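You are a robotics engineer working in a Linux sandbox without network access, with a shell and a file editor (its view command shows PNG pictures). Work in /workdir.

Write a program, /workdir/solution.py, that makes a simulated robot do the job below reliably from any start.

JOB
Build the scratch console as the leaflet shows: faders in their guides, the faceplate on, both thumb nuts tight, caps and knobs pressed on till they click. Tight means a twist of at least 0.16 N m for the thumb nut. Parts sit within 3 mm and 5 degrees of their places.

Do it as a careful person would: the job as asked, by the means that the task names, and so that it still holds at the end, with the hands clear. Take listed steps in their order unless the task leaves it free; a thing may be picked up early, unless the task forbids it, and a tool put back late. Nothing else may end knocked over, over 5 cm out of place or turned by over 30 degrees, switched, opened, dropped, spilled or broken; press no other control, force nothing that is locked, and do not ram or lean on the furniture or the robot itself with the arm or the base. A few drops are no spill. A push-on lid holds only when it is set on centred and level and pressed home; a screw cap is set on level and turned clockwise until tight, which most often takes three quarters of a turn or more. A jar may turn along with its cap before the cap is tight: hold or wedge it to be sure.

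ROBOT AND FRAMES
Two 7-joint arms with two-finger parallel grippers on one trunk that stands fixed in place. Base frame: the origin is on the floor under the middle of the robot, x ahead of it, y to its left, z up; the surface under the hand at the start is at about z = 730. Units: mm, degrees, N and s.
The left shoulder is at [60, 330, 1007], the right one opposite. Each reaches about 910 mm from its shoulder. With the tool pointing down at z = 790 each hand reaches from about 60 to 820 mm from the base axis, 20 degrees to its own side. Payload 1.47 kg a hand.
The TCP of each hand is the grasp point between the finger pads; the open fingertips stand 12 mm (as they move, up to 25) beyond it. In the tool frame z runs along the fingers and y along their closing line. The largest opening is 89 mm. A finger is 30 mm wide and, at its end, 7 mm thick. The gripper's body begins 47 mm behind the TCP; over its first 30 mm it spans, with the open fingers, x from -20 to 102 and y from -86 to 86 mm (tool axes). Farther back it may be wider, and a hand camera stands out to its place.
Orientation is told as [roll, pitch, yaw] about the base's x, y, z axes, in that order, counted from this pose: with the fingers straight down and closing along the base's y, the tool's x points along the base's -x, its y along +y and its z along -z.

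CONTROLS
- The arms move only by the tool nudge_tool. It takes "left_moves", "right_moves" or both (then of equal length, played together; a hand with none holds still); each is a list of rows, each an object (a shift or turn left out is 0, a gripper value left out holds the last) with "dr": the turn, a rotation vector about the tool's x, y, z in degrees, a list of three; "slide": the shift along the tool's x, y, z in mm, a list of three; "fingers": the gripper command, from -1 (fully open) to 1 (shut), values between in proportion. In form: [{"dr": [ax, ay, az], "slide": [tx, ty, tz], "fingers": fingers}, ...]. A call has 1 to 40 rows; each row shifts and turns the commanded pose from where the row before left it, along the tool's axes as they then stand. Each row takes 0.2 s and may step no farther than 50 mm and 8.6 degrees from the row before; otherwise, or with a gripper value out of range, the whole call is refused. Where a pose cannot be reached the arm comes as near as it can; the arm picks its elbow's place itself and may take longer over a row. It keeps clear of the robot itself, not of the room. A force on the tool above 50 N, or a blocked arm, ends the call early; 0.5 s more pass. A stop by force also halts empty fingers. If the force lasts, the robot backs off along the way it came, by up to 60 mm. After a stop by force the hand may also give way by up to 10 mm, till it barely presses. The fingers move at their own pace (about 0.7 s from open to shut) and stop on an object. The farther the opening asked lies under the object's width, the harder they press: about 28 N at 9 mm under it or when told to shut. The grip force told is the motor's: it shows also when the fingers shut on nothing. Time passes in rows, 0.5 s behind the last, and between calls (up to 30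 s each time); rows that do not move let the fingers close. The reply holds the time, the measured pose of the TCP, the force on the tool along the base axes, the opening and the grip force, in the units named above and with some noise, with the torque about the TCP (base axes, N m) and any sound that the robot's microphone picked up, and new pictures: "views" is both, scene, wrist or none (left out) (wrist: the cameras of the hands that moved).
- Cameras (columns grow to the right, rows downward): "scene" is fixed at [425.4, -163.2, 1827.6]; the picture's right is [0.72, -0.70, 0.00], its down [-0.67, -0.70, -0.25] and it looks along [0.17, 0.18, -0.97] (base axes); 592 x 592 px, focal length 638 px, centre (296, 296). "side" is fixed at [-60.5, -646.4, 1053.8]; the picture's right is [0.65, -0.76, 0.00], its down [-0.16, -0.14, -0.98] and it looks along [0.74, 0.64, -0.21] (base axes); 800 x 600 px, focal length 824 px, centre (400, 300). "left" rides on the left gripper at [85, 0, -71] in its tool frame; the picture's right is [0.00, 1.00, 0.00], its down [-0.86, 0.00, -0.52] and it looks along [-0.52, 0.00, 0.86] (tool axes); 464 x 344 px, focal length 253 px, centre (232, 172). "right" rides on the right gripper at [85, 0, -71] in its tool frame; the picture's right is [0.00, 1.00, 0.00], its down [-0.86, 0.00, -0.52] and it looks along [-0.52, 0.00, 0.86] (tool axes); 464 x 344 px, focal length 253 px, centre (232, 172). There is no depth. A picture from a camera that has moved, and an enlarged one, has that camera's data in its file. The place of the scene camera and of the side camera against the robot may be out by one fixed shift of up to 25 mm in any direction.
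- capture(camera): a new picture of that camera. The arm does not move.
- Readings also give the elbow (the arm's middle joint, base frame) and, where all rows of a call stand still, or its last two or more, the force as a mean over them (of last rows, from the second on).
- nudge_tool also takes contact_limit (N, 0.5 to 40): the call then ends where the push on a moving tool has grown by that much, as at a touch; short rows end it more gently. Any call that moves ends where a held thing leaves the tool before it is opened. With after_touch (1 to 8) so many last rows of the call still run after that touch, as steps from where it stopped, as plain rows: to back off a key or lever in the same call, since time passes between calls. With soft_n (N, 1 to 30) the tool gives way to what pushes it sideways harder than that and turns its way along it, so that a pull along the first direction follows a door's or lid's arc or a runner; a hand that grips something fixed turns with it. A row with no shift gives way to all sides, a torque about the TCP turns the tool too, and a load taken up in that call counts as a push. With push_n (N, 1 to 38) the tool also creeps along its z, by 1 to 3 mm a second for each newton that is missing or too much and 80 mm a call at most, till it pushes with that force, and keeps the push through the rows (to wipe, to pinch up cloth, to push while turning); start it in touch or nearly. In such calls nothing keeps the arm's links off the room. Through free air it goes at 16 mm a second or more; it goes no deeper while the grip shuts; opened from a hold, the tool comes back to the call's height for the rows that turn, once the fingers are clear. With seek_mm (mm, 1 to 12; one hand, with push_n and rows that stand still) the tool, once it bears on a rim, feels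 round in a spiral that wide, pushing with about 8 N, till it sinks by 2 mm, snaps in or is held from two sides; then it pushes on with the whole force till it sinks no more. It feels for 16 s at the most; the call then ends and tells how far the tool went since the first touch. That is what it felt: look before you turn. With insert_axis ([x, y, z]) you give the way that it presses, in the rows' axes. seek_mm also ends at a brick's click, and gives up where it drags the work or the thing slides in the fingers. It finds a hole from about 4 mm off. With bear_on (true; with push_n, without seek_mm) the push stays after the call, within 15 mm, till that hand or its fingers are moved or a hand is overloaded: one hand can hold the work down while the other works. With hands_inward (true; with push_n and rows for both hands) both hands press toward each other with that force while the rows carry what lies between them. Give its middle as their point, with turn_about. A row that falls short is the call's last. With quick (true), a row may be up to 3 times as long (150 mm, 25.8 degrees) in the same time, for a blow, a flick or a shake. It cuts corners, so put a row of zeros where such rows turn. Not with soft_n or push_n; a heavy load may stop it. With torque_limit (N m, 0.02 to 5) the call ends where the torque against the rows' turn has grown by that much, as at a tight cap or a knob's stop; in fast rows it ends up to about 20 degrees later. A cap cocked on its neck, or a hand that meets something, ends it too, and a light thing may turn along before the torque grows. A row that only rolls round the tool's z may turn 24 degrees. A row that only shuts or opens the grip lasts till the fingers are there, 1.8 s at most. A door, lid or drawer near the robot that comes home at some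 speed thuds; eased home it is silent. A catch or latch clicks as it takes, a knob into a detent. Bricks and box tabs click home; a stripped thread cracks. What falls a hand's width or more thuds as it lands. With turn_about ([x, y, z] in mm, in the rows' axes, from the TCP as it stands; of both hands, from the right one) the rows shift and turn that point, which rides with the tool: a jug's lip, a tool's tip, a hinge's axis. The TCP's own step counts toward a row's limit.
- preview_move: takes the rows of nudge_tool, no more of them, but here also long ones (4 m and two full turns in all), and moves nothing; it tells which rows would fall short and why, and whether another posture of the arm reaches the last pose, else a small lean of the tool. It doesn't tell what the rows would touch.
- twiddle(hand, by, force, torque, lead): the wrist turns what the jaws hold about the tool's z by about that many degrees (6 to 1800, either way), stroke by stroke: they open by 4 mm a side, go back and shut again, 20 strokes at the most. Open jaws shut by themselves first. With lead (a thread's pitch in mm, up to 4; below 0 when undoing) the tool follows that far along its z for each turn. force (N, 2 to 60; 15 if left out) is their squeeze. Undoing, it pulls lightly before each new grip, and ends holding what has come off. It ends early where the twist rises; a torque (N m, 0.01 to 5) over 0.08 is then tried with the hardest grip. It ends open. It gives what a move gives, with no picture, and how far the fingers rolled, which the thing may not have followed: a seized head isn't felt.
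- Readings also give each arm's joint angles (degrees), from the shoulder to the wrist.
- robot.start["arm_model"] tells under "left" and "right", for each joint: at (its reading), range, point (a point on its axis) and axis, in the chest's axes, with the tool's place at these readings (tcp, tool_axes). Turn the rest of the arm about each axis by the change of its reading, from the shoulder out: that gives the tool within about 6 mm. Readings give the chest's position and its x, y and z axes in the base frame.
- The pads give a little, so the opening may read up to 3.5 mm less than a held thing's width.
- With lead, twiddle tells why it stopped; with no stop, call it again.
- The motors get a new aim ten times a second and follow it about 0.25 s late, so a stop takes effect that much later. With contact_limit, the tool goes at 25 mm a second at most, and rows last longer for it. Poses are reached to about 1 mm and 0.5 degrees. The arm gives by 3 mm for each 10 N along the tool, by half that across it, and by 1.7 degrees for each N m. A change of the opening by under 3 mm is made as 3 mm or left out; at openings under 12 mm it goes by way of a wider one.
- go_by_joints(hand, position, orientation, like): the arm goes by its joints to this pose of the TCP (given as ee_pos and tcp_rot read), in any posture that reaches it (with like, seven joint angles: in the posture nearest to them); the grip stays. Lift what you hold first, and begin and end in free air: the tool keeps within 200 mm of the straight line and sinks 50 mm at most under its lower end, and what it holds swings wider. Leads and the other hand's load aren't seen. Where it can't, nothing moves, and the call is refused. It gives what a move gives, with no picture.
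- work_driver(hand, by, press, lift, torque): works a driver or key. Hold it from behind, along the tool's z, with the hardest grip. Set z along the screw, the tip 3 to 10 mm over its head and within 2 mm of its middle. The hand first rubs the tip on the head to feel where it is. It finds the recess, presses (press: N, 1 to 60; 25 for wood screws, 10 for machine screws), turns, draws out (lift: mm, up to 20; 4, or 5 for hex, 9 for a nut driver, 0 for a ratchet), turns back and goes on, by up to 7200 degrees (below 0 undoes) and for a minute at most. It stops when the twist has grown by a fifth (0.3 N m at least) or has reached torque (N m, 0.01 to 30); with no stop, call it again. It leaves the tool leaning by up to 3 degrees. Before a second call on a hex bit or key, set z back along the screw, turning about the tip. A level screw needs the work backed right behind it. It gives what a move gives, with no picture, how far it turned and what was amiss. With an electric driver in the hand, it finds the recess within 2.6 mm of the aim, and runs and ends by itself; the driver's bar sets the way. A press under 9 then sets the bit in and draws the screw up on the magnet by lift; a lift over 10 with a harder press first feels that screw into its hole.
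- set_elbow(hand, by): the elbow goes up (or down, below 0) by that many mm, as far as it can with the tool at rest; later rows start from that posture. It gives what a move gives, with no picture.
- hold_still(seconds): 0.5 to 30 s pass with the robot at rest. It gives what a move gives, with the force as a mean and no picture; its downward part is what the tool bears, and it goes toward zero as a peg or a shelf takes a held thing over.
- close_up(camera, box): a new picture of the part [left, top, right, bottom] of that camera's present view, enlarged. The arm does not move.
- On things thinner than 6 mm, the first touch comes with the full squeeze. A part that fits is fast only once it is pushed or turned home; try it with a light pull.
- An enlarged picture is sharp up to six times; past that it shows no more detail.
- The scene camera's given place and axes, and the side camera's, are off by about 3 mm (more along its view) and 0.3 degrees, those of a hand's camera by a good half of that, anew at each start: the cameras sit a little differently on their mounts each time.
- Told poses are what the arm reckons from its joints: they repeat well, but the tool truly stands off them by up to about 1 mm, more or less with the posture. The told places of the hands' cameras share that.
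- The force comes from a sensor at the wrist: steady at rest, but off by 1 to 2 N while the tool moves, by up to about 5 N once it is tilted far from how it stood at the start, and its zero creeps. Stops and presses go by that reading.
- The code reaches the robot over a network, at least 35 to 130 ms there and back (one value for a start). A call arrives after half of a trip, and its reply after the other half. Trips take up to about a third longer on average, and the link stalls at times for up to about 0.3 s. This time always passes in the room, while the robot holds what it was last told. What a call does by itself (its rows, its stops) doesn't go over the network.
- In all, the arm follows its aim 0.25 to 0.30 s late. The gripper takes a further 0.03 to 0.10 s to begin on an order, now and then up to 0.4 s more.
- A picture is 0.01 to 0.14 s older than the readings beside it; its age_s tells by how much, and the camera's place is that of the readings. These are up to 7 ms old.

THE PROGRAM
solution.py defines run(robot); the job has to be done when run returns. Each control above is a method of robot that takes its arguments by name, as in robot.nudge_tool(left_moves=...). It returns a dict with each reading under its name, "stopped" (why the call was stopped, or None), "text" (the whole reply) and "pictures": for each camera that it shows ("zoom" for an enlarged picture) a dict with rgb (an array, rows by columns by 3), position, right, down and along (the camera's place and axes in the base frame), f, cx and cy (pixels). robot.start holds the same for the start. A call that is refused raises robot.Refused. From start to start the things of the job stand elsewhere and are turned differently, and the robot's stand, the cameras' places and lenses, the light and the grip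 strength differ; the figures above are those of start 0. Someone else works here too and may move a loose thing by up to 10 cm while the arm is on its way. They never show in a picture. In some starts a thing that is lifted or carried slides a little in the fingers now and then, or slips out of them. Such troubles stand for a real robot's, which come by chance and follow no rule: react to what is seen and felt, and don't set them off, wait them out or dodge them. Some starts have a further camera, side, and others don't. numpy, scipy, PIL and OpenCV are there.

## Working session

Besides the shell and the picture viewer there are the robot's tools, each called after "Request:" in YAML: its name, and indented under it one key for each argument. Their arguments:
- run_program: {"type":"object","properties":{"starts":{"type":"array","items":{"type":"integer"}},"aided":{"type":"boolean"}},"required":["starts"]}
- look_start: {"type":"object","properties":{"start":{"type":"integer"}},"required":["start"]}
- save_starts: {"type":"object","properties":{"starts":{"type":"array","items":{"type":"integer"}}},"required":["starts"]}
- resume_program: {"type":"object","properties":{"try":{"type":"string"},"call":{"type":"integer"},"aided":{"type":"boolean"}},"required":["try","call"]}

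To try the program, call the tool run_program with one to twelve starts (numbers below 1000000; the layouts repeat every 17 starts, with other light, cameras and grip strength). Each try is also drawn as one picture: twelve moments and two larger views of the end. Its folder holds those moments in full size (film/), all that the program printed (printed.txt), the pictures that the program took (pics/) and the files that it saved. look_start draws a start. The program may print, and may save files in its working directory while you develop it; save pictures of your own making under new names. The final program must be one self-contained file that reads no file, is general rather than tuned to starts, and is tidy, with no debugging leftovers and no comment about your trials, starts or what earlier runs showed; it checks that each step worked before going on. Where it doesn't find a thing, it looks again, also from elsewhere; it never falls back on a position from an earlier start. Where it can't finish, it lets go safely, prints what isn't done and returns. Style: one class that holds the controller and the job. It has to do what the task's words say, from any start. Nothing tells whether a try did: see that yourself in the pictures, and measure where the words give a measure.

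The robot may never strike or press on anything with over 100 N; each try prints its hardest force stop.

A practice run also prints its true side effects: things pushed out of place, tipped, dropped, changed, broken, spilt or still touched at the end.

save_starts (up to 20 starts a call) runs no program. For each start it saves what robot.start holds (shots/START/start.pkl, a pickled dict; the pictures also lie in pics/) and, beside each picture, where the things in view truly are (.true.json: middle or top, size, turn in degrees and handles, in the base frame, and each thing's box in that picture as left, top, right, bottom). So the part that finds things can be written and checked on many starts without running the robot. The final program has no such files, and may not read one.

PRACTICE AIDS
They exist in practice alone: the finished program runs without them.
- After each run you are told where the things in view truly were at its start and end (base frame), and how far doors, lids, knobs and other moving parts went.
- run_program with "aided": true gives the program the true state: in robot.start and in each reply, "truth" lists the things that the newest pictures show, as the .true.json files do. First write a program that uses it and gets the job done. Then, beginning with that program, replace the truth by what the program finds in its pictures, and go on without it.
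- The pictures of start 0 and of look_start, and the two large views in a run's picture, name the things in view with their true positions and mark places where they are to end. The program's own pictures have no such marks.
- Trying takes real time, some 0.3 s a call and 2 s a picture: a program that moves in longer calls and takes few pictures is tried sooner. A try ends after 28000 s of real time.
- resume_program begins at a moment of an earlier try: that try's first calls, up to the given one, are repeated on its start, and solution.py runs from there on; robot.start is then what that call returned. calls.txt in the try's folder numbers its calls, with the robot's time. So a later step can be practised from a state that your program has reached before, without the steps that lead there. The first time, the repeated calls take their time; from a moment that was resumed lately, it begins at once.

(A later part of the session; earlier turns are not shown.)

View /workdir/runs/034_start123/film.png

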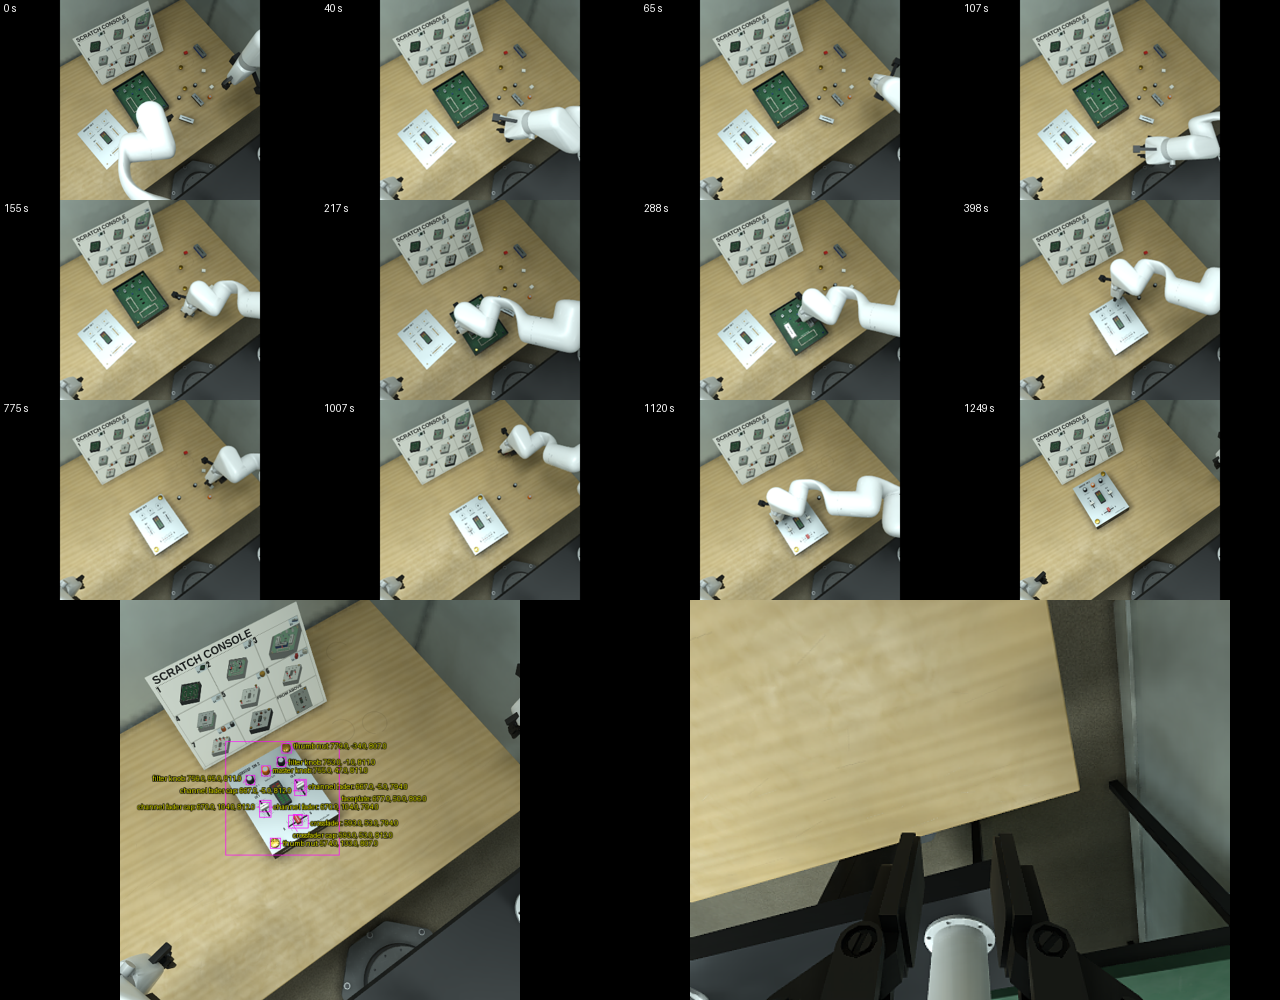

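```bash
cd /workdir && cat > tmp/chk.py <<'EOF'
import numpy as np
# order: fader, fader, cross, plate, cap, cap, xcap, nut, nut, filter, master, filter  (x y z turn)
D={119:"674 -4 794 88;677 105 794 -92;600 52 794 -2;684 50 806 -91;674 -4 812 88;677 105 812 88;600 52 812 -2;787 -33 807 0;581 133 807 0;763 96 811 0;762 48 811 0;760 0 811 0",
120:"672 -4 794 -91;675 105 794 -91;598 52 794 179;682 51 806 -91;672 -4 812 -91;675 105 812 89;598 52 812 -1;785 -32 807 0;579 133 807 0;759 1 811 0;760 49 811 0;761 97 811 0",
121:"572 -105 794 -90;572 6 794 90;496 -50 794 0;580 -50 806 -90;572 6 812 -90;572 -105 812 90;496 -50 812 0;685 -130 807 0;475 30 807 0;658 -98 811 0;658 -50 811 0;658 -2 811 0",
122:"623 -56 794 -90;623 54 794 -90;547 -1 794 -180;631 -1 806 -90;623 54 812 -90;623 -56 812 -90;547 -1 812 -179;736 -81 807 0;526 79 807 0;709 47 811 0;709 -1 811 0;709 -49 811 0",
123:"667 -5 794 -92;670 104 794 88;593 53 794 178;677 50 806 -92;670 104 812 89;667 -5 812 -92;593 53 812 -2;574 133 807 0;779 -34 807 0;753 -1 811 0;755 47 811 0;756 95 811 0",
124:"572 -105 794 -90;572 6 794 -90;496 -50 794 -180;580 -50 806 -90;572 6 812 90;572 -105 812 -90;496 -50 812 180;475 30 807 0;685 -130 807 0;658 -2 811 0;658 -50 811 0;658 -98 811 0",
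125:"620 5 794 91;621 -104 794 91;545 -51 794 -179;629 -50 806 -90;621 -104 812 -90;620 5 812 -89;545 -51 812 1;523 29 807 0;735 -128 807 0;708 -97 811 0;707 -49 811 0;706 -1 811 0",
126:"670 46 794 -91;672 155 794 -91;596 102 794 179;680 101 806 -91;672 155 812 -91;670 46 812 -91;596 102 812 179;576 182 807 0;783 18 807 0;757 51 811 0;757 99 811 0;758 147 811 0",
127:"572 6 794 90;572 -104 794 -90;496 -49 794 0;580 -50 806 -90;572 -104 812 -90;572 6 812 -90;496 -49 812 180;685 -130 807 0;475 30 807 0;658 -98 811 0;658 -50 811 0;658 -2 811 0",
128:"572 5 794 90;572 -105 794 -90;496 -50 794 -180;580 -50 806 -90;572 -105 812 90;572 5 812 -90;496 -50 812 0;685 -130 807 0;475 30 807 0;658 -2 811 0;658 -50 811 0;658 -98 811 0",
129:"570 -5 794 89;572 104 794 89;496 51 794 -1;579 50 806 -91;572 104 812 -91;570 -5 812 -91;496 51 812 -1;476 132 807 0;683 -32 807 0;657 0 811 0;658 48 811 0;658 96 811 0",
130:"620 155 794 89;619 46 794 89;544 101 794 179;628 100 806 -91;619 46 812 90;620 155 812 90;544 101 812 179;732 19 807 0;524 182 807 0;705 52 811 0;706 100 811 0;707 148 811 0"}
CH=[(-8,55),(-8,-55)];X=[(-84,0)];ST=[(105,-80),(-105,80)];F=[(78,48),(78,-48)]
PL=[CH,CH,X,[(0,0)],CH,CH,X,ST,ST,F,[(78,0)],F]; Z=[794]*3+[806]+[812]*3+[807]*2+[811]*3
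for s,t in D.items():
    a=np.array([r.split() for r in t.split(';')],float); c=a[3]; y=np.radians(c[3]+90)
    R=np.array([[np.cos(y),-np.sin(y)],[np.sin(y),np.cos(y)]]); l=(a[:,:2]-c[:2])@R
    e=[min(np.hypot(*(p-q)) for q in P) for p,P in zip(l,PL)]
    ang=[(a[i,3]-c[3]+(90 if i in(2,6) else 0)+90)%180-90 for i in (0,1,2,4,5,6)]
    print(s,'max xy err %.1f'%max(e),'max z err',abs(a[:,2]-Z).max(),'max turn',np.abs(ang).max())
EOF
python3 tmp/chk.py
cat > tmp/seq.py <<'EOF'
import sys
for s in sys.argv[2:]:
    L=[l.split() for l in open(f'runs/{sys.argv[1]}_start{s}/calls.txt')]
    out='';t0=0
    for l in L:
        t=float(l[1]);n=l[3]
        out+={'capture':'C','close_up':'z','twiddle':'T','go_by_joints':'J'}.get(n,'.')
        if t-t0>14 and n!='twiddle': out+='(%d)'%(t-t0)
        t0=t
    import re
    print(s,re.sub(r'\.{2,}',lambda m:str(len(m.group())),out));print()
EOF
python3 tmp/seq.py 034 119 120 121 122 123 124 125 126 127 128 129 130
```

```text
119 max xy err 1.3 max z err 0.0 max turn 1.0
120 max xy err 1.3 max z err 0.0 max turn 0.0
121 max xy err 1.0 max z err 0.0 max turn 0.0
122 max xy err 0.0 max z err 0.0 max turn 1.0
123 max xy err 1.6 max z err 0.0 max turn 1.0
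124 max xy err 1.0 max z err 0.0 max turn 0.0
125 max xy err 2.2 max z err 0.0 max turn 1.0
126 max xy err 1.5 max z err 0.0 max turn 0.0
127 max xy err 1.0 max z err 0.0 max turn 0.0
128 max xy err 0.0 max z err 0.0 max turn 0.0
129 max xy err 1.2 max z err 0.0 max turn 0.0
130 max xy err 1.4 max z err 0.0 max turn 1.0
119 JJ2C3C2Czzzzz.Czzzz.C.Czz2z.z.z.z2Cz5z6C28C2Cz5Cz8z2Cz5Cz8z2Cz5z6Cz5Cz9z3z.z.z.z2Cz5z4(18)9z3Cz5Cz4TTT2z2Cz5z6Cz5Cz3TTT2z.Cz2Cz5z6Cz5z6Cz5Cz12z.Cz2Cz5z6Cz5z6Cz5Cz12z.Cz2Cz5z6Cz5z6Cz5Cz11z2J.Cz5Cz14z2Cz5Cz13z2Cz5Cz13z3C28C.

120 JJ2C3Cz2Czzzz.Cz.C.Czzzz2z.z.z.z.C.Cz2Czz5z6Cz5z6C28C2Cz5Cz4(17)11z2Cz5Cz8z2Cz5Cz9z3z.z.z.z2Cz5z8z3Cz5Cz3TTT2z2Cz5z6Czz5Cz3TTT2z.Cz2Cz5z6Cz5Cz13z.Cz2Cz5z6J.Cz5z6Cz5Cz12z.Cz2Cz5z6Cz5z6Cz5Cz12z2Cz5Cz14z2Cz5Cz14z2Czz5Cz12z3C28C.

121 JJ2C3C2Czz.Czz.Czz.Czzzz2z.z.z.z.C.C.C.Czz2Cz5Cz9z2Cz5Cz8z2C2Cz2J.Czz5Cz9z3z.z.z.z2Cz5z8z2Cz2Cz2Cz5z6Czz5Cz3TTT2z2Cz5Cz3TTT2z.Cz2Cz5z6Cz5Cz13z.Cz2Cz5z6Cz5z6Cz5Cz12z.Cz2Cz5z6Cz5z6Cz5Cz11z2J.Cz5Cz14z2Cz5Cz14z2Czz5Cz13z.

122 JJ2C3C2Czz.Czzz.Cz.Czz2z.z.z.z.Cz.C.C.Czz2Cz5z6C16C2Cz5Cz4(17)11z2C2Cz2Cz5z6Cz5Cz4(17)11z2Cz7Cz2Czz5Cz8z3z.z.z.z2Cz5z8z3Cz5Cz3TTT2z2Cz5Cz3TTT2z.Cz2Cz5z5Cz2Cz5z6Cz5z6Cz5Cz13z2Cz5z6Cz5Cz12z.Cz2Cz5z6Cz5Cz12z2Cz5Cz14z2Cz5z6Cz5Cz14z2Cz5z6Cz5Cz14z2C16C.

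123 JJ2C3C2Czzzzz.Cz.Cz.Czz2z.z.z.z.C.C.C.Cz.C.C.C.C.C.C.C.C.C.C.Cz2Cz5z6C28C2Czz5Cz8z2Cz5Cz4(17)11z2Cz5Cz9z3z.z.z.z2Cz5z9z3Cz5Cz3TTT2z2Cz5Cz3TTT2z.Cz2Cz7Cz.Cz2Cz5z6Cz5z6Cz8z.z2C.C.C.C.C.Cz2Cz5Cz13z.Cz2Cz5z6Cz5Cz13z.Cz2Cz5z6Cz5z6Cz5Cz12z2Cz5Cz14z2Cz5Cz15z2Cz5Cz14z3C27C.

124 JJ2C3Cz2Cz.Czz.Cz.Czzzzz2z.z.z.z.C.C.C.Czz2Cz5Cz5(17)11z2Czz5Cz4(17)11z2Cz5Cz4(17)11z3z.z.J.z.z2Cz6z4(19)12z3Cz5Cz3TTT2z2Cz5Cz3TTT2z.Cz2Cz5z6Cz5z6Cz5Cz13z.Cz2Czz5z6Cz5z6Cz5Cz12z.Cz2Czz5z6Cz5z6Cz5Cz12z2Cz5Cz14z2Czz5Cz15z2Cz5Cz4(17)14z.

125 JJ2C3C2Czz.C.Cz.Czzzzz2z.z.z.z.C.C.C.Cz.C.Cz.C.C.Cz2J.C13C2Czz5Cz8z2Cz5Cz4(17)11z2Czz5Cz8z3z.z.z.z2Cz2C2Cz5z8z3Cz5Cz3TTT2z2Cz5Cz3TTT2z.Cz2Cz5z5Cz2Cz5z6Cz5z6Cz5Cz14z2Cz5z6Cz5Cz12z.Cz2Cz5z6Cz5z6Cz5Cz12z2Cz5Cz14z2Cz5z6Cz5Cz14z2Cz5Cz13z2C13C.

126 JJ2C3Cz2Czzzzzz.Czzzz.C.C2z.z.z.z2Cz5z6C34C2Cz5Cz4(17)11z2Cz5z6Cz5Cz8z2Cz2Cz2Czz5Cz8z3z.z.z.z2Cz5z8z3Cz5Cz3TTT2z2Cz5Cz3TTT2z.Cz2Cz5z5Cz2Cz5z6Cz5z6Cz5Cz13z2Cz5Cz12z2Cz5z6Cz5Cz13z2Cz5Cz14z2Cz5z6Cz5Cz13z2Cz5z6Cz5Cz13z3C33C.

127 JJ2C3Cz2Czz.C.Czz.Czz2z.z.z.z.C.C.C.Czzz.C.C.C.C.Cz2Cz5Cz8z2J.Cz5z6Cz5Cz8z2Cz5Cz9z3z.z.J.z.z2Cz5z7z3Cz5Cz3TTT2z2Cz5Cz3TTT2z.Cz2Cz5z6Cz5z6Cz5Cz13z.Cz2Cz7Cz.Cz2Cz5z6Cz5z6Cz5Cz13z.Cz2Cz5z6Cz5z6Cz5Cz12z2Cz5Cz14z2Cz5Cz13z2Cz5Cz16z.

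128 JJ2C3C2Cz.Cz.Czz.Czzz2z.z.z.z.C.Cz.C.Czzz2Cz5Cz9z2Cz5Cz4(17)11z2Czz5Cz8z3z.z.z.z2Cz5z8z3Cz5Cz3TTT2z2Czz5Cz3TTT2z.Cz2Cz5z6Cz5z6Cz8z.z2J.Cz.Cz2Cz5z6Cz5z6Cz5Cz13z2Cz5Cz12z.Cz2Cz5z6Cz5Cz12z2Cz5Cz31z2Czz5Cz14z2Cz5z6Czz5Cz14z.

129 JJ2C3C2Czzzzzzzz.C.C.Cz2z.z.z.z.Cz.C.C.C.Czz2C14C2Cz5Cz4(17)11z2Cz5Cz8z2Cz5z6Czz5Cz8z3z.z.z.z2Cz5z4(18)8z3Cz5Cz3TTT2z2Cz5Cz3TTT2z.Cz2Cz5z6Cz5z6Cz5Cz13z.Cz2Cz5z6Cz5z6Cz5Cz12z.Cz2Cz5z6Cz5z6Cz5Cz13z2Cz5Cz14z2Cz5Cz13z2Cz6Cz2Cz5Cz12z2C14C.

130 JJ2C3C2Czzzzzzzz.Czz.C.Cz2z.z.z.z2Cz5z6Cz5z6C26C2Cz5Cz8z2Czz5Cz9z2Cz5Cz4(17)11z3z.z.z.z2Cz5z8z3Cz5Cz3TTT2z2Cz5Cz3TTT2z.Cz2Cz5z6Cz5z6Cz5Cz13z.Cz2Cz7C.Cz.Cz2Cz5z6J.Cz5Cz12z.Cz2Cz5z6J.Cz5Cz12z2Cz5z6Cz5Cz14z2Cz5Cz14z2Cz5z6J.Cz5Cz13z3C26C.
```

```bash
cd /workdir && cat > tmp/idx.py <<'EOF'
import sys,os,re,glob
run,s=sys.argv[1:3]
d=f'runs/{run}_start{s}'
L=[l.split() for l in open(d+'/calls.txt')]
pics=sorted(glob.glob(d+'/pics/*.png'))
pics=[p for p in pics if not os.path.basename(p).startswith('000')]
k=0;out=[];n=0
for l in L:
    if l[3] in('capture','close_up'):
        k+=1; out.append((f'{n}.' if n else '')+f"{'C' if l[3]=='capture' else 'z'}{k}"); n=0
    else: n+=1
print(len(pics),k,os.path.basename(pics[0]),os.path.basename(pics[-1]))
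print(' '.join(out))
EOF
for s in 122 123 127 128 129 130; do echo == $s; python3 tmp/idx.py 034 $s; done; cat dev/mont.py
```

```text
== 122
133 133 007_right.png 588_right.png
4.C1 3.C2 2.C3 z4 z5 1.C6 z7 z8 z9 1.C10 z11 1.C12 z13 z14 2.z15 1.z16 1.z17 1.z18 1.C19 z20 1.C21 1.C22 1.C23 z24 z25 2.C26 z27 5.z28 6.C29 16.C30 2.C31 z32 5.C33 z34 15.z35 2.C36 2.C37 z38 2.C39 z40 5.z41 6.C42 z43 5.C44 z45 15.z46 2.C47 z48 7.C49 z50 2.C51 z52 z53 5.C54 z55 8.z56 3.z57 1.z58 1.z59 1.z60 2.C61 z62 5.z63 8.z64 3.C65 z66 5.C67 z68 8.z69 2.C70 z71 5.C72 z73 8.z74 1.C75 z76 2.C77 z78 5.z79 5.C80 z81 2.C82 z83 5.z84 6.C85 z86 5.z87 6.C88 z89 5.C90 z91 13.z92 2.C93 z94 5.z95 6.C96 z97 5.C98 z99 12.z100 1.C101 z102 2.C103 z104 5.z105 6.C106 z107 5.C108 z109 12.z110 2.C111 z112 5.C113 z114 14.z115 2.C116 z117 5.z118 6.C119 z120 5.C121 z122 14.z123 2.C124 z125 5.z126 6.C127 z128 5.C129 z130 14.z131 2.C132 16.C133
== 123
145 145 007_right.png 616_left.png
4.C1 3.C2 2.C3 z4 z5 z6 z7 z8 1.C9 z10 1.C11 z12 1.C13 z14 z15 2.z16 1.z17 1.z18 1.z19 1.C20 1.C21 1.C22 1.C23 z24 1.C25 1.C26 1.C27 1.C28 1.C29 1.C30 1.C31 1.C32 1.C33 1.C34 1.C35 z36 2.C37 z38 5.z39 6.C40 28.C41 2.C42 z43 z44 5.C45 z46 8.z47 2.C48 z49 5.C50 z51 15.z52 2.C53 z54 5.C55 z56 9.z57 3.z58 1.z59 1.z60 1.z61 2.C62 z63 5.z64 9.z65 3.C66 z67 5.C68 z69 8.z70 2.C71 z72 5.C73 z74 8.z75 1.C76 z77 2.C78 z79 7.C80 z81 1.C82 z83 2.C84 z85 5.z86 6.C87 z88 5.z89 6.C90 z91 8.z92 1.z93 2.C94 1.C95 1.C96 1.C97 1.C98 1.C99 z100 2.C101 z102 5.C103 z104 13.z105 1.C106 z107 2.C108 z109 5.z110 6.C111 z112 5.C113 z114 13.z115 1.C116 z117 2.C118 z119 5.z120 6.C121 z122 5.z123 6.C124 z125 5.C126 z127 12.z128 2.C129 z130 5.C131 z132 14.z133 2.C134 z135 5.C136 z137 15.z138 2.C139 z140 5.C141 z142 14.z143 3.C144 27.C145
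== 127
126 126 007_right.png 516_zoom.png
4.C1 3.C2 z3 2.C4 z5 z6 1.C7 1.C8 z9 z10 1.C11 z12 z13 2.z14 1.z15 1.z16 1.z17 1.C18 1.C19 1.C20 1.C21 z22 z23 z24 1.C25 1.C26 1.C27 1.C28 1.C29 z30 2.C31 z32 5.C33 z34 8.z35 4.C36 z37 5.z38 6.C39 z40 5.C41 z42 8.z43 2.C44 z45 5.C46 z47 9.z48 3.z49 1.z50 3.z51 1.z52 2.C53 z54 5.z55 7.z56 3.C57 z58 5.C59 z60 8.z61 2.C62 z63 5.C64 z65 8.z66 1.C67 z68 2.C69 z70 5.z71 6.C72 z73 5.z74 6.C75 z76 5.C77 z78 13.z79 1.C80 z81 2.C82 z83 7.C84 z85 1.C86 z87 2.C88 z89 5.z90 6.C91 z92 5.z93 6.C94 z95 5.C96 z97 13.z98 1.C99 z100 2.C101 z102 5.z103 6.C104 z105 5.z106 6.C107 z108 5.C109 z110 12.z111 2.C112 z113 5.C114 z115 14.z116 2.C117 z118 5.C119 z120 13.z121 2.C122 z123 5.C124 z125 16.z126
== 128
122 122 007_right.png 516_zoom.png
4.C1 3.C2 2.C3 z4 1.C5 z6 1.C7 z8 z9 1.C10 z11 z12 z13 2.z14 1.z15 1.z16 1.z17 1.C18 1.C19 z20 1.C21 1.C22 z23 z24 z25 2.C26 z27 5.C28 z29 9.z30 2.C31 z32 5.C33 z34 15.z35 2.C36 z37 z38 5.C39 z40 8.z41 3.z42 1.z43 1.z44 1.z45 2.C46 z47 5.z48 8.z49 3.C50 z51 5.C52 z53 8.z54 2.C55 z56 z57 5.C58 z59 8.z60 1.C61 z62 2.C63 z64 5.z65 6.C66 z67 5.z68 6.C69 z70 8.z71 1.z72 4.C73 z74 1.C75 z76 2.C77 z78 5.z79 6.C80 z81 5.z82 6.C83 z84 5.C85 z86 13.z87 2.C88 z89 5.C90 z91 12.z92 1.C93 z94 2.C95 z96 5.z97 6.C98 z99 5.C100 z101 12.z102 2.C103 z104 5.C105 z106 31.z107 2.C108 z109 z110 5.C111 z112 14.z113 2.C114 z115 5.z116 6.C117 z118 z119 5.C120 z121 14.z122
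== 129
126 126 007_right.png 543_right.png
4.C1 3.C2 2.C3 z4 z5 z6 z7 z8 z9 z10 z11 1.C12 1.C13 1.C14 z15 2.z16 1.z17 1.z18 1.z19 1.C20 z21 1.C22 1.C23 1.C24 1.C25 z26 z27 2.C28 14.C29 2.C30 z31 5.C32 z33 15.z34 2.C35 z36 5.C37 z38 8.z39 2.C40 z41 5.z42 6.C43 z44 z45 5.C46 z47 8.z48 3.z49 1.z50 1.z51 1.z52 2.C53 z54 5.z55 12.z56 3.C57 z58 5.C59 z60 8.z61 2.C62 z63 5.C64 z65 8.z66 1.C67 z68 2.C69 z70 5.z71 6.C72 z73 5.z74 6.C75 z76 5.C77 z78 13.z79 1.C80 z81 2.C82 z83 5.z84 6.C85 z86 5.z87 6.C88 z89 5.C90 z91 12.z92 1.C93 z94 2.C95 z96 5.z97 6.C98 z99 5.z100 6.C101 z102 5.C103 z104 13.z105 2.C106 z107 5.C108 z109 14.z110 2.C111 z112 5.C113 z114 13.z115 2.C116 z117 6.C118 z119 2.C120 z121 5.C122 z123 12.z124 2.C125 14.C126
== 130
126 126 007_right.png 585_left.png
4.C1 3.C2 2.C3 z4 z5 z6 z7 z8 z9 z10 z11 1.C12 z13 z14 1.C15 1.C16 z17 2.z18 1.z19 1.z20 1.z21 2.C22 z23 5.z24 6.C25 z26 5.z27 6.C28 26.C29 2.C30 z31 5.C32 z33 8.z34 2.C35 z36 z37 5.C38 z39 9.z40 2.C41 z42 5.C43 z44 15.z45 3.z46 1.z47 1.z48 1.z49 2.C50 z51 5.z52 8.z53 3.C54 z55 5.C56 z57 8.z58 2.C59 z60 5.C61 z62 8.z63 1.C64 z65 2.C66 z67 5.z68 6.C69 z70 5.z71 6.C72 z73 5.C74 z75 13.z76 1.C77 z78 2.C79 z80 7.C81 1.C82 z83 1.C84 z85 2.C86 z87 5.z88 8.C89 z90 5.C91 z92 12.z93 1.C94 z95 2.C96 z97 5.z98 8.C99 z100 5.C101 z102 12.z103 2.C104 z105 5.z106 6.C107 z108 5.C109 z110 14.z111 2.C112 z113 5.C114 z115 14.z116 2.C117 z118 5.z119 8.C120 z121 5.C122 z123 13.z124 3.C125 26.C126
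import sys
from PIL import Image, ImageDraw
def mont(out, files, cols=3, scale=1.0, rot=0):
    ims=[Image.open(f).convert('RGB') for f in files]
    ims=[im.rotate(rot,expand=True).resize((int(im.width*scale),int(im.height*scale)),Image.LANCZOS) if rot%180==0 else im for im in ims]
    w=max(i.width for i in ims); h=max(i.height for i in ims)
    rows=(len(ims)+cols-1)//cols
    W=Image.new('RGB',(w*cols,h*rows))
    for i,im in enumerate(ims):
        W.paste(im,((i%cols)*w,(i//cols)*h))
        ImageDraw.Draw(W).text(((i%cols)*w+3,(i//cols)*h+3),files[i].split('/')[-1][:-4],fill=(255,0,255))
    W.save(out)
if __name__=='__main__':
    mont(sys.argv[1], sys.argv[5:], int(sys.argv[2]), float(sys.argv[3]), int(sys.argv[4]))
```

```bash
cd /workdir && P(){ s=$1; shift; for k in "$@"; do ls runs/034_start$s/pics/*.png | grep -v "/000_" | sed -n ${k}p; done; }; python3 dev/mont.py tmp/m.png 5 0.62 0 $(P 122 47 48 49 50 51) $(P 123 78 79 80 81 83) $(P 123 90 91 92 93 100) $(P 127 82 83 84 85 87) ; python3 dev/mont.py tmp/m2.png 5 0.62 0 $(P 128 69 70 71 72 73) $(P 128 103 104 105 106 107) $(P 129 116 117 118 119 121) $(P 130 79 80 81 82 83)
```

```text
(no output)
```

View /workdir/tmp/m.png

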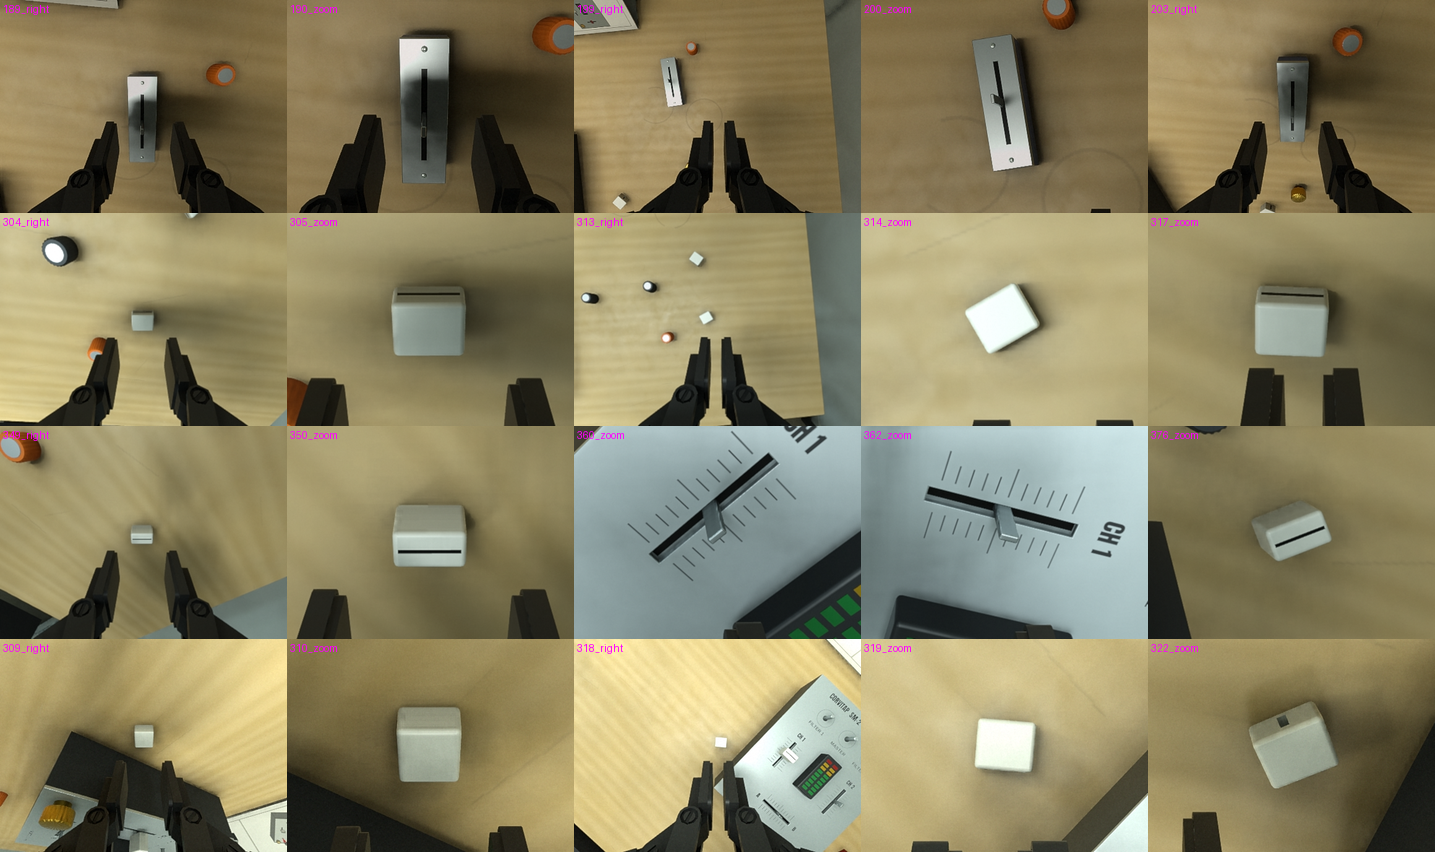

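View /workdir/tmp/m2.png

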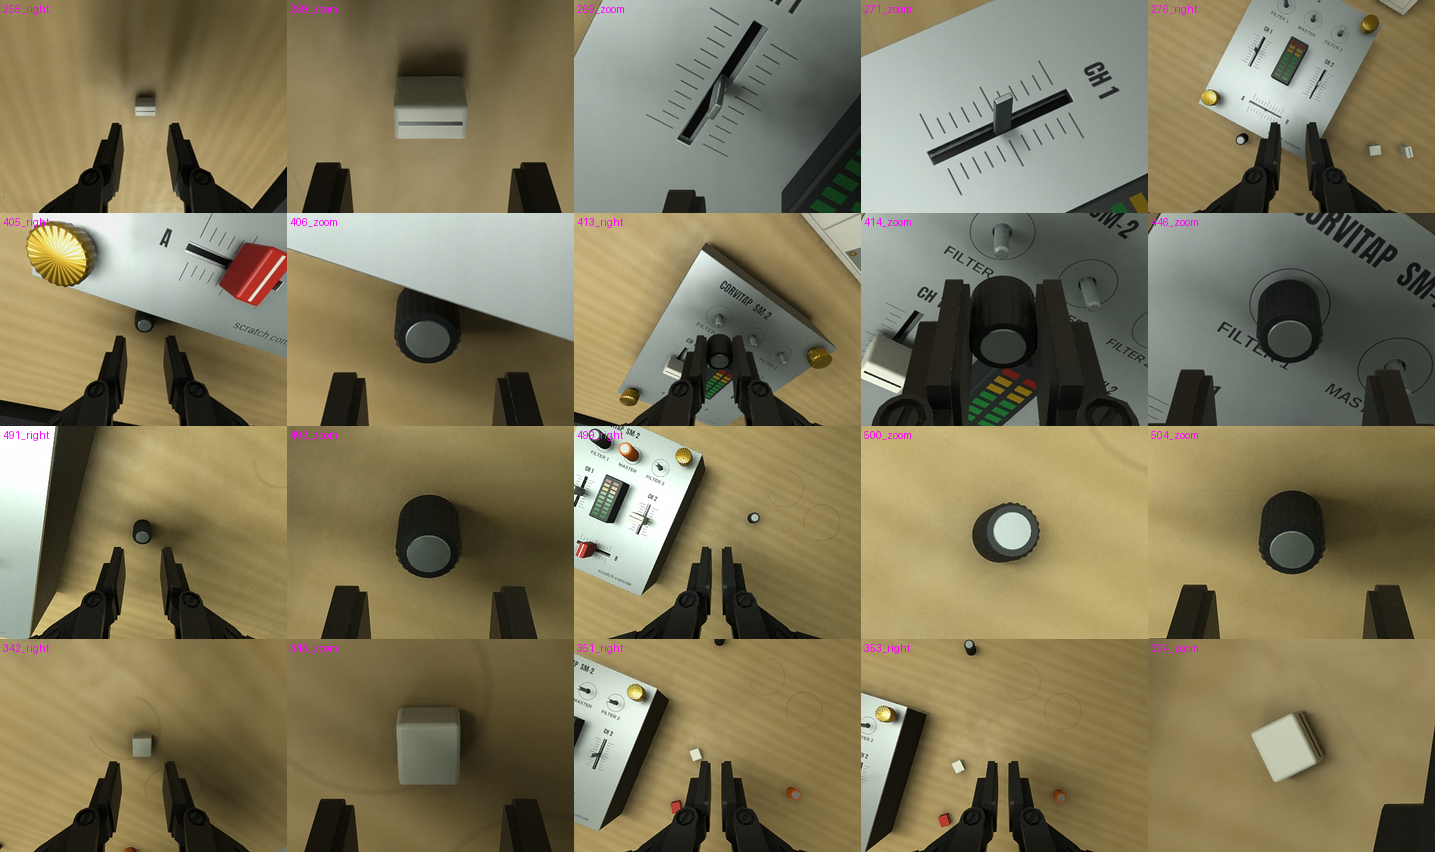

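```bash
cd /workdir && for s in 125 126; do python3 tmp/idx.py 034 $s | tail -1 | grep -o ".\{60\} 5.z[0-9]* 5.C.\{60\}"; done; sed -n '/^3[0-9][0-9] /p' runs/034_start122/calls.txt | sed -n 1,32p | tr '\n' ';'; P(){ s=$1; shift; for k in "$@"; do ls runs/034_start$s/pics/*.png | grep -v "/000_" | sed -n ${k}p; done; }; python3 dev/mont.py tmp/m.png 5 0.62 0 $(P 122 75 76 77 78 79 80 81 82 83 84)
```

```text
.C63 z64 8.z65 2.C66 z67 5.C68 z69 8.z70 1.C71 z72 2.C73 z74 5.z75 5.C76 z77 2.C78 z79 5.z80 6.C81 z82 5.z83 6.C84 z85 5.C86 z87 1
.C60 z61 8.z62 2.C63 z64 5.C65 z66 8.z67 1.C68 z69 2.C70 z71 5.z72 5.C73 z74 2.C75 z76 5.z77 6.C78 z79 5.z80 6.C81 z82 5.C83 z84 1
300 826.4 s nudge_tool;301 828.2 s nudge_tool;302 832.0 s nudge_tool;303 832.1 s close_up;304 834.6 s nudge_tool;305 836.2 s nudge_tool;306 837.4 s nudge_tool;307 839.0 s nudge_tool;308 840.0 s nudge_tool;309 842.1 s nudge_tool;310 842.2 s capture;311 842.3 s close_up;312 845.7 s nudge_tool;313 847.4 s nudge_tool;314 848.6 s nudge_tool;315 850.4 s nudge_tool;316 854.4 s nudge_tool;317 854.5 s capture;318 854.9 s close_up;319 857.0 s nudge_tool;320 858.6 s nudge_tool;321 861.8 s nudge_tool;322 863.0 s nudge_tool;323 864.2 s nudge_tool;324 865.3 s nudge_tool;325 866.5 s nudge_tool;326 867.7 s nudge_tool;327 868.9 s nudge_tool;328 870.1 s nudge_tool;329 871.3 s nudge_tool;330 872.5 s nudge_tool;331 874.1 s nudge_tool;
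```

View /workdir/tmp/m.png

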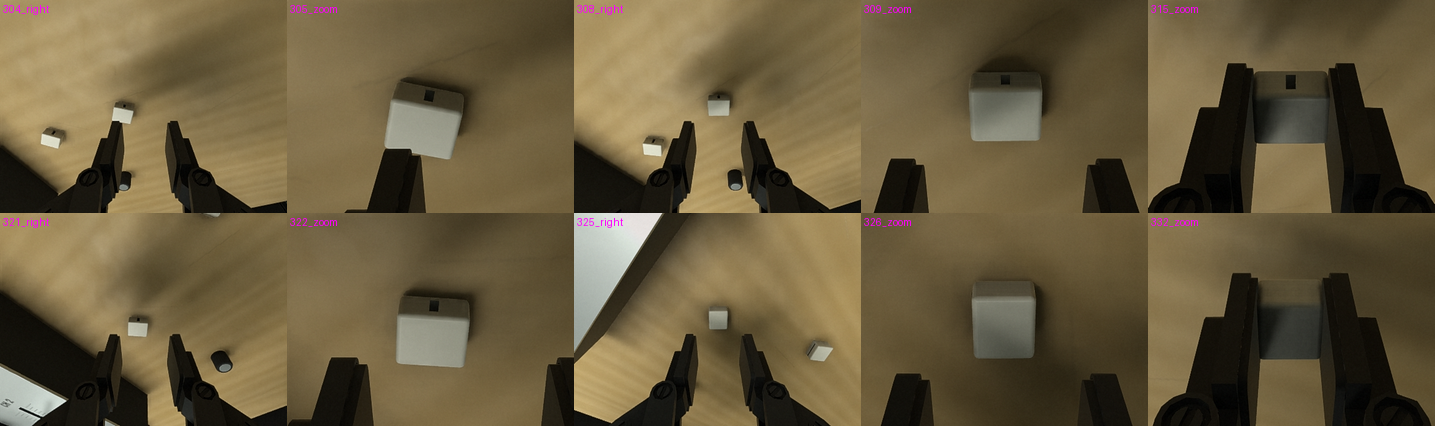

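```bash
cd /workdir; cat src/a_model.py
```

```text
"""Builds the scratch console: faders, faceplate, thumb nuts, fader caps and knobs.

Units are mm, degrees, N and s. A pose is a 4 x 4 matrix. A thing's own frame has its origin in the
middle of its underside, z up, and y along the line on which the fingers usually close.
"""
import functools
import itertools
from types import SimpleNamespace

import cv2
import numpy as np
from numpy.lib.stride_tricks import sliding_window_view
from numpy.linalg import inv
from scipy.spatial.transform import Rotation

TABLE = 730.0
BOARD, GUIDE, RIM, DECK = 43.2, 54.3, 66.0, 68.0      # heights in the console
LEVER_TOP = SHAFT_TOP = 86.0
STUD_TOP = 76.6
CAP_SEAT, KNOB_SEAT = 72.0, 71.0
FULL_OPENING = 88.8
WRIST = 247.0                   # from the TCP back to the wrist
REACH = 685.0                   # from the shoulder, with the fingers straight down
PATIENCE = 3000.0               # how long a step is tried again and again
MARGIN, GRAZE = 3.0, 0.7        # the least room round the hand, and under it on the table
GUIDES = [('channel fader', -8, 55, 0), ('channel fader', -8, -55, 0), ('crossfader', -84, 0, 90)]
STUDS = [(105, -80), (-105, 80)]
SHAFTS = [('filter knob', 78, 48), ('master knob', 78, 0), ('filter knob', 78, -48)]


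# ---------------------------------------------------------------------------------------- poses

def wrap(angle, period=360):
    return (angle + period / 2) % period - period / 2


def unit(angle):
    return np.array([np.cos(np.radians(angle)), np.sin(np.radians(angle)), 0.0])


def bearing(vector):
    return np.degrees(np.arctan2(vector[1], vector[0]))


def pose(x=0.0, y=0.0, z=0.0, yaw=0.0):
    T = np.eye(4)
    T[:3, 0], T[:3, 1], T[:3, 3] = unit(yaw), unit(yaw + 90), (x, y, z)
    return T


def turn(x=0.0, y=0.0, z=0.0):
    T = np.eye(4)
    T[:3, :3] = cv2.Rodrigues(np.radians([x, y, z], dtype=float))[0]
    return T


def turn_vector(T):
    return Rotation.from_matrix(T[:3, :3]).as_rotvec(degrees=True)


def apply(T, points):
    return np.asarray(points, float) @ T[:3, :3].T + T[:3, 3]


def raised(T, by):
    return pose(z=by) @ T


def tool_pose(point, heading, lean=0.0):
    """The tool with its camera toward `heading`; the fingertips swing that way by `lean`."""
    return pose(*point, heading) @ np.diag([1.0, -1, -1, 1]) @ turn(y=lean)


def heading_of(tool):
    return bearing(tool[:3, 1]) + 90


def angle_between(A, B):
    return np.degrees(np.arccos(np.clip(((A[:3, :3] * B[:3, :3]).sum() - 1) / 2, -1, 1)))


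def distance(A, B):
    return np.linalg.norm(A[:3, 3] - B[:3, 3])


def arm_chain(model, joints):
    """The tool's pose at these joint angles, each joint's axis and a point on it (chest frame)."""
    T, tool, axes, points = np.eye(4), pose(*model['tcp']), [], []
    tool[:3, :3] = np.transpose(model['tool_axes'])
    for angle, axis, point in zip(joints - model['at'], model['axis'], model['point']):
        axes.append(T[:3, :3] @ axis)
        points.append(apply(T, point))
        link = turn(*np.multiply(axis, angle))
        link[:3, 3] = point - link[:3, :3] @ point
        T = T @ link
    return T @ tool, np.array(axes), np.array(points)


def solve_arm(model, goal, joints):
    """The joint angles near `joints` that bring the tool to `goal` (chest frame), or None."""
    joints, free = np.array(joints, float), [0, 1, 3, 4, 5, 6]
    for _ in range(20):
        tool, axes, points = arm_chain(model, joints)
        rest = cv2.Rodrigues(goal[:3, :3] @ tool[:3, :3].T)[0].ravel()
        error = np.r_[goal[:3, 3] - tool[:3, 3], 200 * rest]
        if np.linalg.norm(error) < 2:
            return joints
        slopes = np.c_[np.cross(axes, tool[:3, 3] - points), 200 * axes][free]
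        change = np.degrees(np.linalg.solve(slopes @ slopes.T + 25 * np.eye(6), slopes @ error))
        joints[free] += change * min(1, 30 / abs(change).max())
    return None


# --------------------------------------------------------------------------------------- shapes

def piece(role, x, y, half_x, half_y, z0, z1, corner=0.0, bevel=0.0):
    """An upright prism with rounded corners.

    Roles: a 'solid' is seen and is in the way, a 'block' is only in the way, a 'hull' and a
    'hole' are only seen, 'top' and 'bottom' are flat marks that face up or down.
    """
    return SimpleNamespace(role=role, centre=np.array([x, y, (z0 + z1) / 2]), corner=corner,
                           half=np.array([half_x, half_y, (z1 - z0) / 2]), bevel=bevel)


def disc(role, x, y, radius, z0, z1, bevel=0.0):
    return piece(role, x, y, radius, radius, z0, z1, radius, bevel)


def shifted(pieces, x, y, z, yaw=0):
    """The pieces moved within their frame; `yaw` is 0 or 90 and the pieces lie on their axis."""
    order = [1, 0, 2] if yaw else [0, 1, 2]
    return [SimpleNamespace(**{**vars(p), 'centre': p.centre[order] + (x, y, z),
                               'half': p.half[order]}) for p in pieces]


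def fader_shape(length, width, slot):
    return [piece('solid', 0, 0, length - 0.3, width - 0.3, 0, 22),
            piece('top', 0, 0, slot, 1.7, 22, 22), piece('solid', 0, 0, 3, 1.25, 22, 42.8)]


def chassis_shape():
    pieces = [piece('hull', 0, 0, 125, 100, 0, RIM), piece('hole', 0, 0, 122, 97, BOARD, RIM),
              piece('block', 0, 0, 125, 100, 0, BOARD)]
    for side in (-1, 1):
        pieces += [piece('block', side * 123.5, 0, 1.5, 100, 0, RIM),
                   piece('block', 0, side * 98.5, 125, 1.5, 0, RIM)]
    for kind, x, y, yaw in GUIDES:
        length, width = SHAPES[kind][0].half[:2] + 3.6
        pieces += shifted([piece('solid', 0, 0, length, width, BOARD, GUIDE)], x, y, 0, yaw)
    for _, x, y in SHAFTS:
        pieces += [piece('solid', x, y, 6.7, 6.7, BOARD, 64),
                   disc('solid', x, y, 3, 64, SHAFT_TOP, 1)]
    for x, y in STUDS:
        pieces += [disc('block', x, y, 6, BOARD, RIM), disc('solid', x, y, 3, RIM, STUD_TOP, 1)]
    return pieces


def plate_shape():
    pieces = [piece('solid', 0, 0, 125, 100, 0, 2), piece('solid', 0, 0, 34, 15, 2, 20, 1.5, 1.5)]
    for _, x, y, yaw in GUIDES:
        pieces += shifted([piece('hole', 0, 0, 29.3 if yaw else 26.4, 2.75, 0, 2)], x, y, 0, yaw)
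    pieces += [disc('hole', x, y, 4.3, 0, 2) for _, x, y in SHAFTS]
    return pieces + [disc('hole', x, y, 3.5, 0, 2) for x, y in STUDS]


def fingertip(opening):
    """How far the fingertips stand beyond the TCP."""
    return np.sqrt(55 ** 2 - (opening / 2 - 9) ** 2) - 29.9


def gripper_shape(opening):
    gap, tip = opening / 2, fingertip(opening)
    pieces = [piece('block', 0, 0, 28, 53, -85, -45), piece('block', 0, 0, 38, 53, -155, -85),
              piece('block', 0, 0, 48, 48, -300, -155), piece('block', -43, 0, 13, 15, -118, -81),
              piece('block', 93, 0, 18, 13, -98, -65), piece('block', 57, 0, 20, 6, -125, -90)]
    knuckle = 58 + opening / 3
    for side in (-1, 1):
        for inner, outer, half_x, z0, z1 in ((gap, gap + 7, 15, tip - 10, tip),
                                             (gap, gap + 14, 15, tip - 42, tip - 10),
                                             (gap - 8, gap + 30, 14, tip - 56, tip - 42),
                                             (gap - 8, knuckle, 12, tip - 95, tip - 56)):
            pieces.append(piece('block', 0, side * (inner + outer) / 2, half_x,
                                (outer - inner) / 2, z0, z1))
    return pieces


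CAP = [piece('solid', 0, 0, 6.1, 11, 0, 19, 1.5, 1.5), piece('top', 0, 0, 0.8, 9.5, 19, 19),
       piece('bottom', 0, 0, 3.4, 1.55, 0, 0)]
KNOB = [disc('solid', 0, 0, 10.4, 0, 17.4), disc('solid', 0, 0, 9, 19.4, 20),
        disc('top', 0, 0, 6.6, 20, 20), disc('bottom', 0, 0, 3.2, 0, 0)]
NUT = [disc('solid', 0, 0, 12.3, 6.8, 16.7), disc('solid', 0, 0, 7.5, 0, 5),
       disc('block', 0, 0, 10.5, 16.7, 18), disc('top', 0, 0, 11, 18, 18),
       disc('bottom', 0, 0, 4.2, 0, 0), disc('bottom', 0, 0, 3.1, 0, 0)]
SHAPES = {'channel fader': fader_shape(39, 12, 26), 'crossfader': fader_shape(46, 14, 29),
          'channel cap': CAP, 'crossfader cap': CAP, 'filter knob': KNOB, 'master knob': KNOB,
          'thumb nut': NUT, 'faceplate': plate_shape()}
SHAPES['chassis'] = chassis_shape()


def solids(pieces):
    return [p for p in pieces if p.role in ('solid', 'block')]


def outline(p, step):
    """Points round a piece's cross-section, and their outward normals."""
    points, normals = [], []
    core = p.half[:2] - p.corner
    for side in range(4):
        normal, along = unit(90 * side)[:2].round(), unit(90 * side + 90)[:2].round()
        reach, span = abs(normal) @ core, abs(along) @ core
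        count = int(np.ceil(2 * span / step))
        for t in (np.arange(count) + 0.5) / max(count, 1) * 2 - 1:
            points.append(normal * (reach + p.corner) + along * span * t)
            normals.append(normal)
        count = int(np.ceil(p.corner * np.pi / 2 / step))
        for angle in (np.arange(count) + 0.5) / max(count, 1) * 90:
            normals.append(unit(90 * side + angle)[:2])
            points.append(normal * reach + along * span + normals[-1] * p.corner)
    return np.array(points) + p.centre[:2], np.array(normals)


def skin(pieces, step=5.0):
    """Points that cover the surface of the solid pieces."""
    clouds = []
    for p in solids(pieces):
        axes = [np.linspace(-1, 1, min(int(np.ceil(2 * h / step)), 12) + 1) for h in p.half]
        grid = np.stack(np.meshgrid(*axes), -1).reshape(-1, 3)
        grid = grid[abs(grid).max(1) > 0.999] * p.half
        core = np.clip(grid[:, :2], p.corner - p.half[:2], p.half[:2] - p.corner)
        out = grid[:, :2] - core
        grid[:, :2] = core + out * np.minimum(1, p.corner / (np.hypot(*out.T) + 1e-9))[:, None]
        clouds.append(grid + p.centre)
    return np.concatenate(clouds)


@functools.cache
def gripper_skin(opening):
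    return skin(gripper_shape(opening))


def clearance(points, things, limit=30.0):
    """The least distance, up to `limit`, from points to things, each given as (pose, pieces)."""
    least = limit
    for T, pieces in things:
        local = ((points - T[:3, 3]) @ T[:3, :3]).T.copy()
        low, high = local.min(1), local.max(1)
        for p in solids(pieces):
            if np.any(p.centre + p.half < low - least) or np.any(p.centre - p.half > high + least):
                continue
            x, y, z = abs(local - p.centre[:, None]) - (p.half - (p.corner, p.corner, 0))[:, None]
            near = np.maximum(np.maximum(x, y) - p.corner, z) < least
            x, y, z = x[near], y[near], z[near]
            flat = np.hypot(x.clip(0), y.clip(0)) + np.maximum(x, y).clip(None, 0) - p.corner
            gap = np.hypot(flat.clip(0), z.clip(0)) + np.maximum(flat, z).clip(None, 0)
            least = gap.min(initial=least)
    return least


def is_round(kind):
    return kind.endswith(('knob', 'nut'))


def levelling(kind, T, centre):
    """The least turn about `centre` that brings a part at pose T level, as it would rest."""
    if is_round(kind):
        T = T @ pose(yaw=bearing(T[2]))
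    up = T[:3, np.argmax(abs(T[2, :3]))]
    axis = np.cross(up * np.sign(up[2]), (0, 0, 1))
    sine = np.linalg.norm(axis) + 1e-12
    return pose(*centre) @ turn(*axis / sine * np.degrees(np.arcsin(sine))) @ pose(*-centre)


def resting_poses(kind):
    """The ways a part can rest on a level surface, with the turn after which each looks alike."""
    if kind in ('faceplate', 'chassis'):
        ways = [(turn(), 360)]
    elif kind.endswith('fader'):
        ways = [(turn(), 180), (turn(x=90), 360)]
    elif is_round(kind):
        ways = [(turn(), 0), (turn(x=180), 0), (turn(y=90), 360)]
        ways += [(turn(y=53), 360)] if kind == 'thumb nut' else []
    else:
        ways = [(turn(), 180), (turn(x=180), 180), (turn(y=90), 360), (turn(x=90), 360)]
    return [(set_on_level(kind, R), period) for R, period in ways]


def leaning_poses(kind):
    """Typical ways in which a part lies when it has fallen against something."""
    if kind == 'faceplate':
        return [(turn(*22 * unit(side)[:2]), 360) for side in range(0, 360, 90)]
    ways = [turn(x=45), turn(y=150)] if kind.endswith('fader') else [turn(y=45), turn(y=135)]
    return [(set_on_level(kind, R), 360) for R in ways]


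def set_on_level(kind, R):
    """A part turned by R, moved so that it rests on z = 0 with its middle over the origin."""
    points = apply(R, SKINS[kind])
    return pose(*-apply(R, SHAPES[kind][0].centre)[:2], -points[:, 2].min()) @ R


def make_step(kind, x, y, yaw, seat, entry):
    """A part's place in the console; it meets its guide, stud or shaft at the height `entry`."""
    return SimpleNamespace(kind=kind, place=pose(x, y, seat, yaw), travel=entry - seat,
                           pieces=shifted(SHAPES[kind], x, y, seat, yaw))


SKINS = {kind: skin(pieces, 3.0) for kind, pieces in SHAPES.items()}
RESTS = {kind: resting_poses(kind) for kind in SHAPES}
HANDLES = {kind: SHAPES[kind][:1] for kind in SHAPES}
HANDLES.update({kind: solids(SHAPES[kind]) for kind in ('channel fader', 'crossfader')},
               faceplate=SHAPES['faceplate'][1:2])
HANDLES['thumb nut'].append(disc('solid', 0, 0, 7.5, 0, 18))
CAP_FOR = {'channel fader': 'channel cap', 'crossfader': 'crossfader cap'}
STEPS = ([make_step(*guide, BOARD, GUIDE) for guide in GUIDES]
         + [make_step('faceplate', 0, 0, 0, RIM, SHAFT_TOP)]
         + [make_step('thumb nut', x, y, 0, DECK, STUD_TOP) for x, y in STUDS]
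         + [make_step(CAP_FOR[kind], *place, CAP_SEAT, LEVER_TOP) for kind, *place in GUIDES]
         + [make_step(*shaft, 0, KNOB_SEAT, SHAFT_TOP) for shaft in SHAFTS])
SMALL_KINDS = [kind for kind in SHAPES if kind not in ('faceplate', 'chassis')]
```

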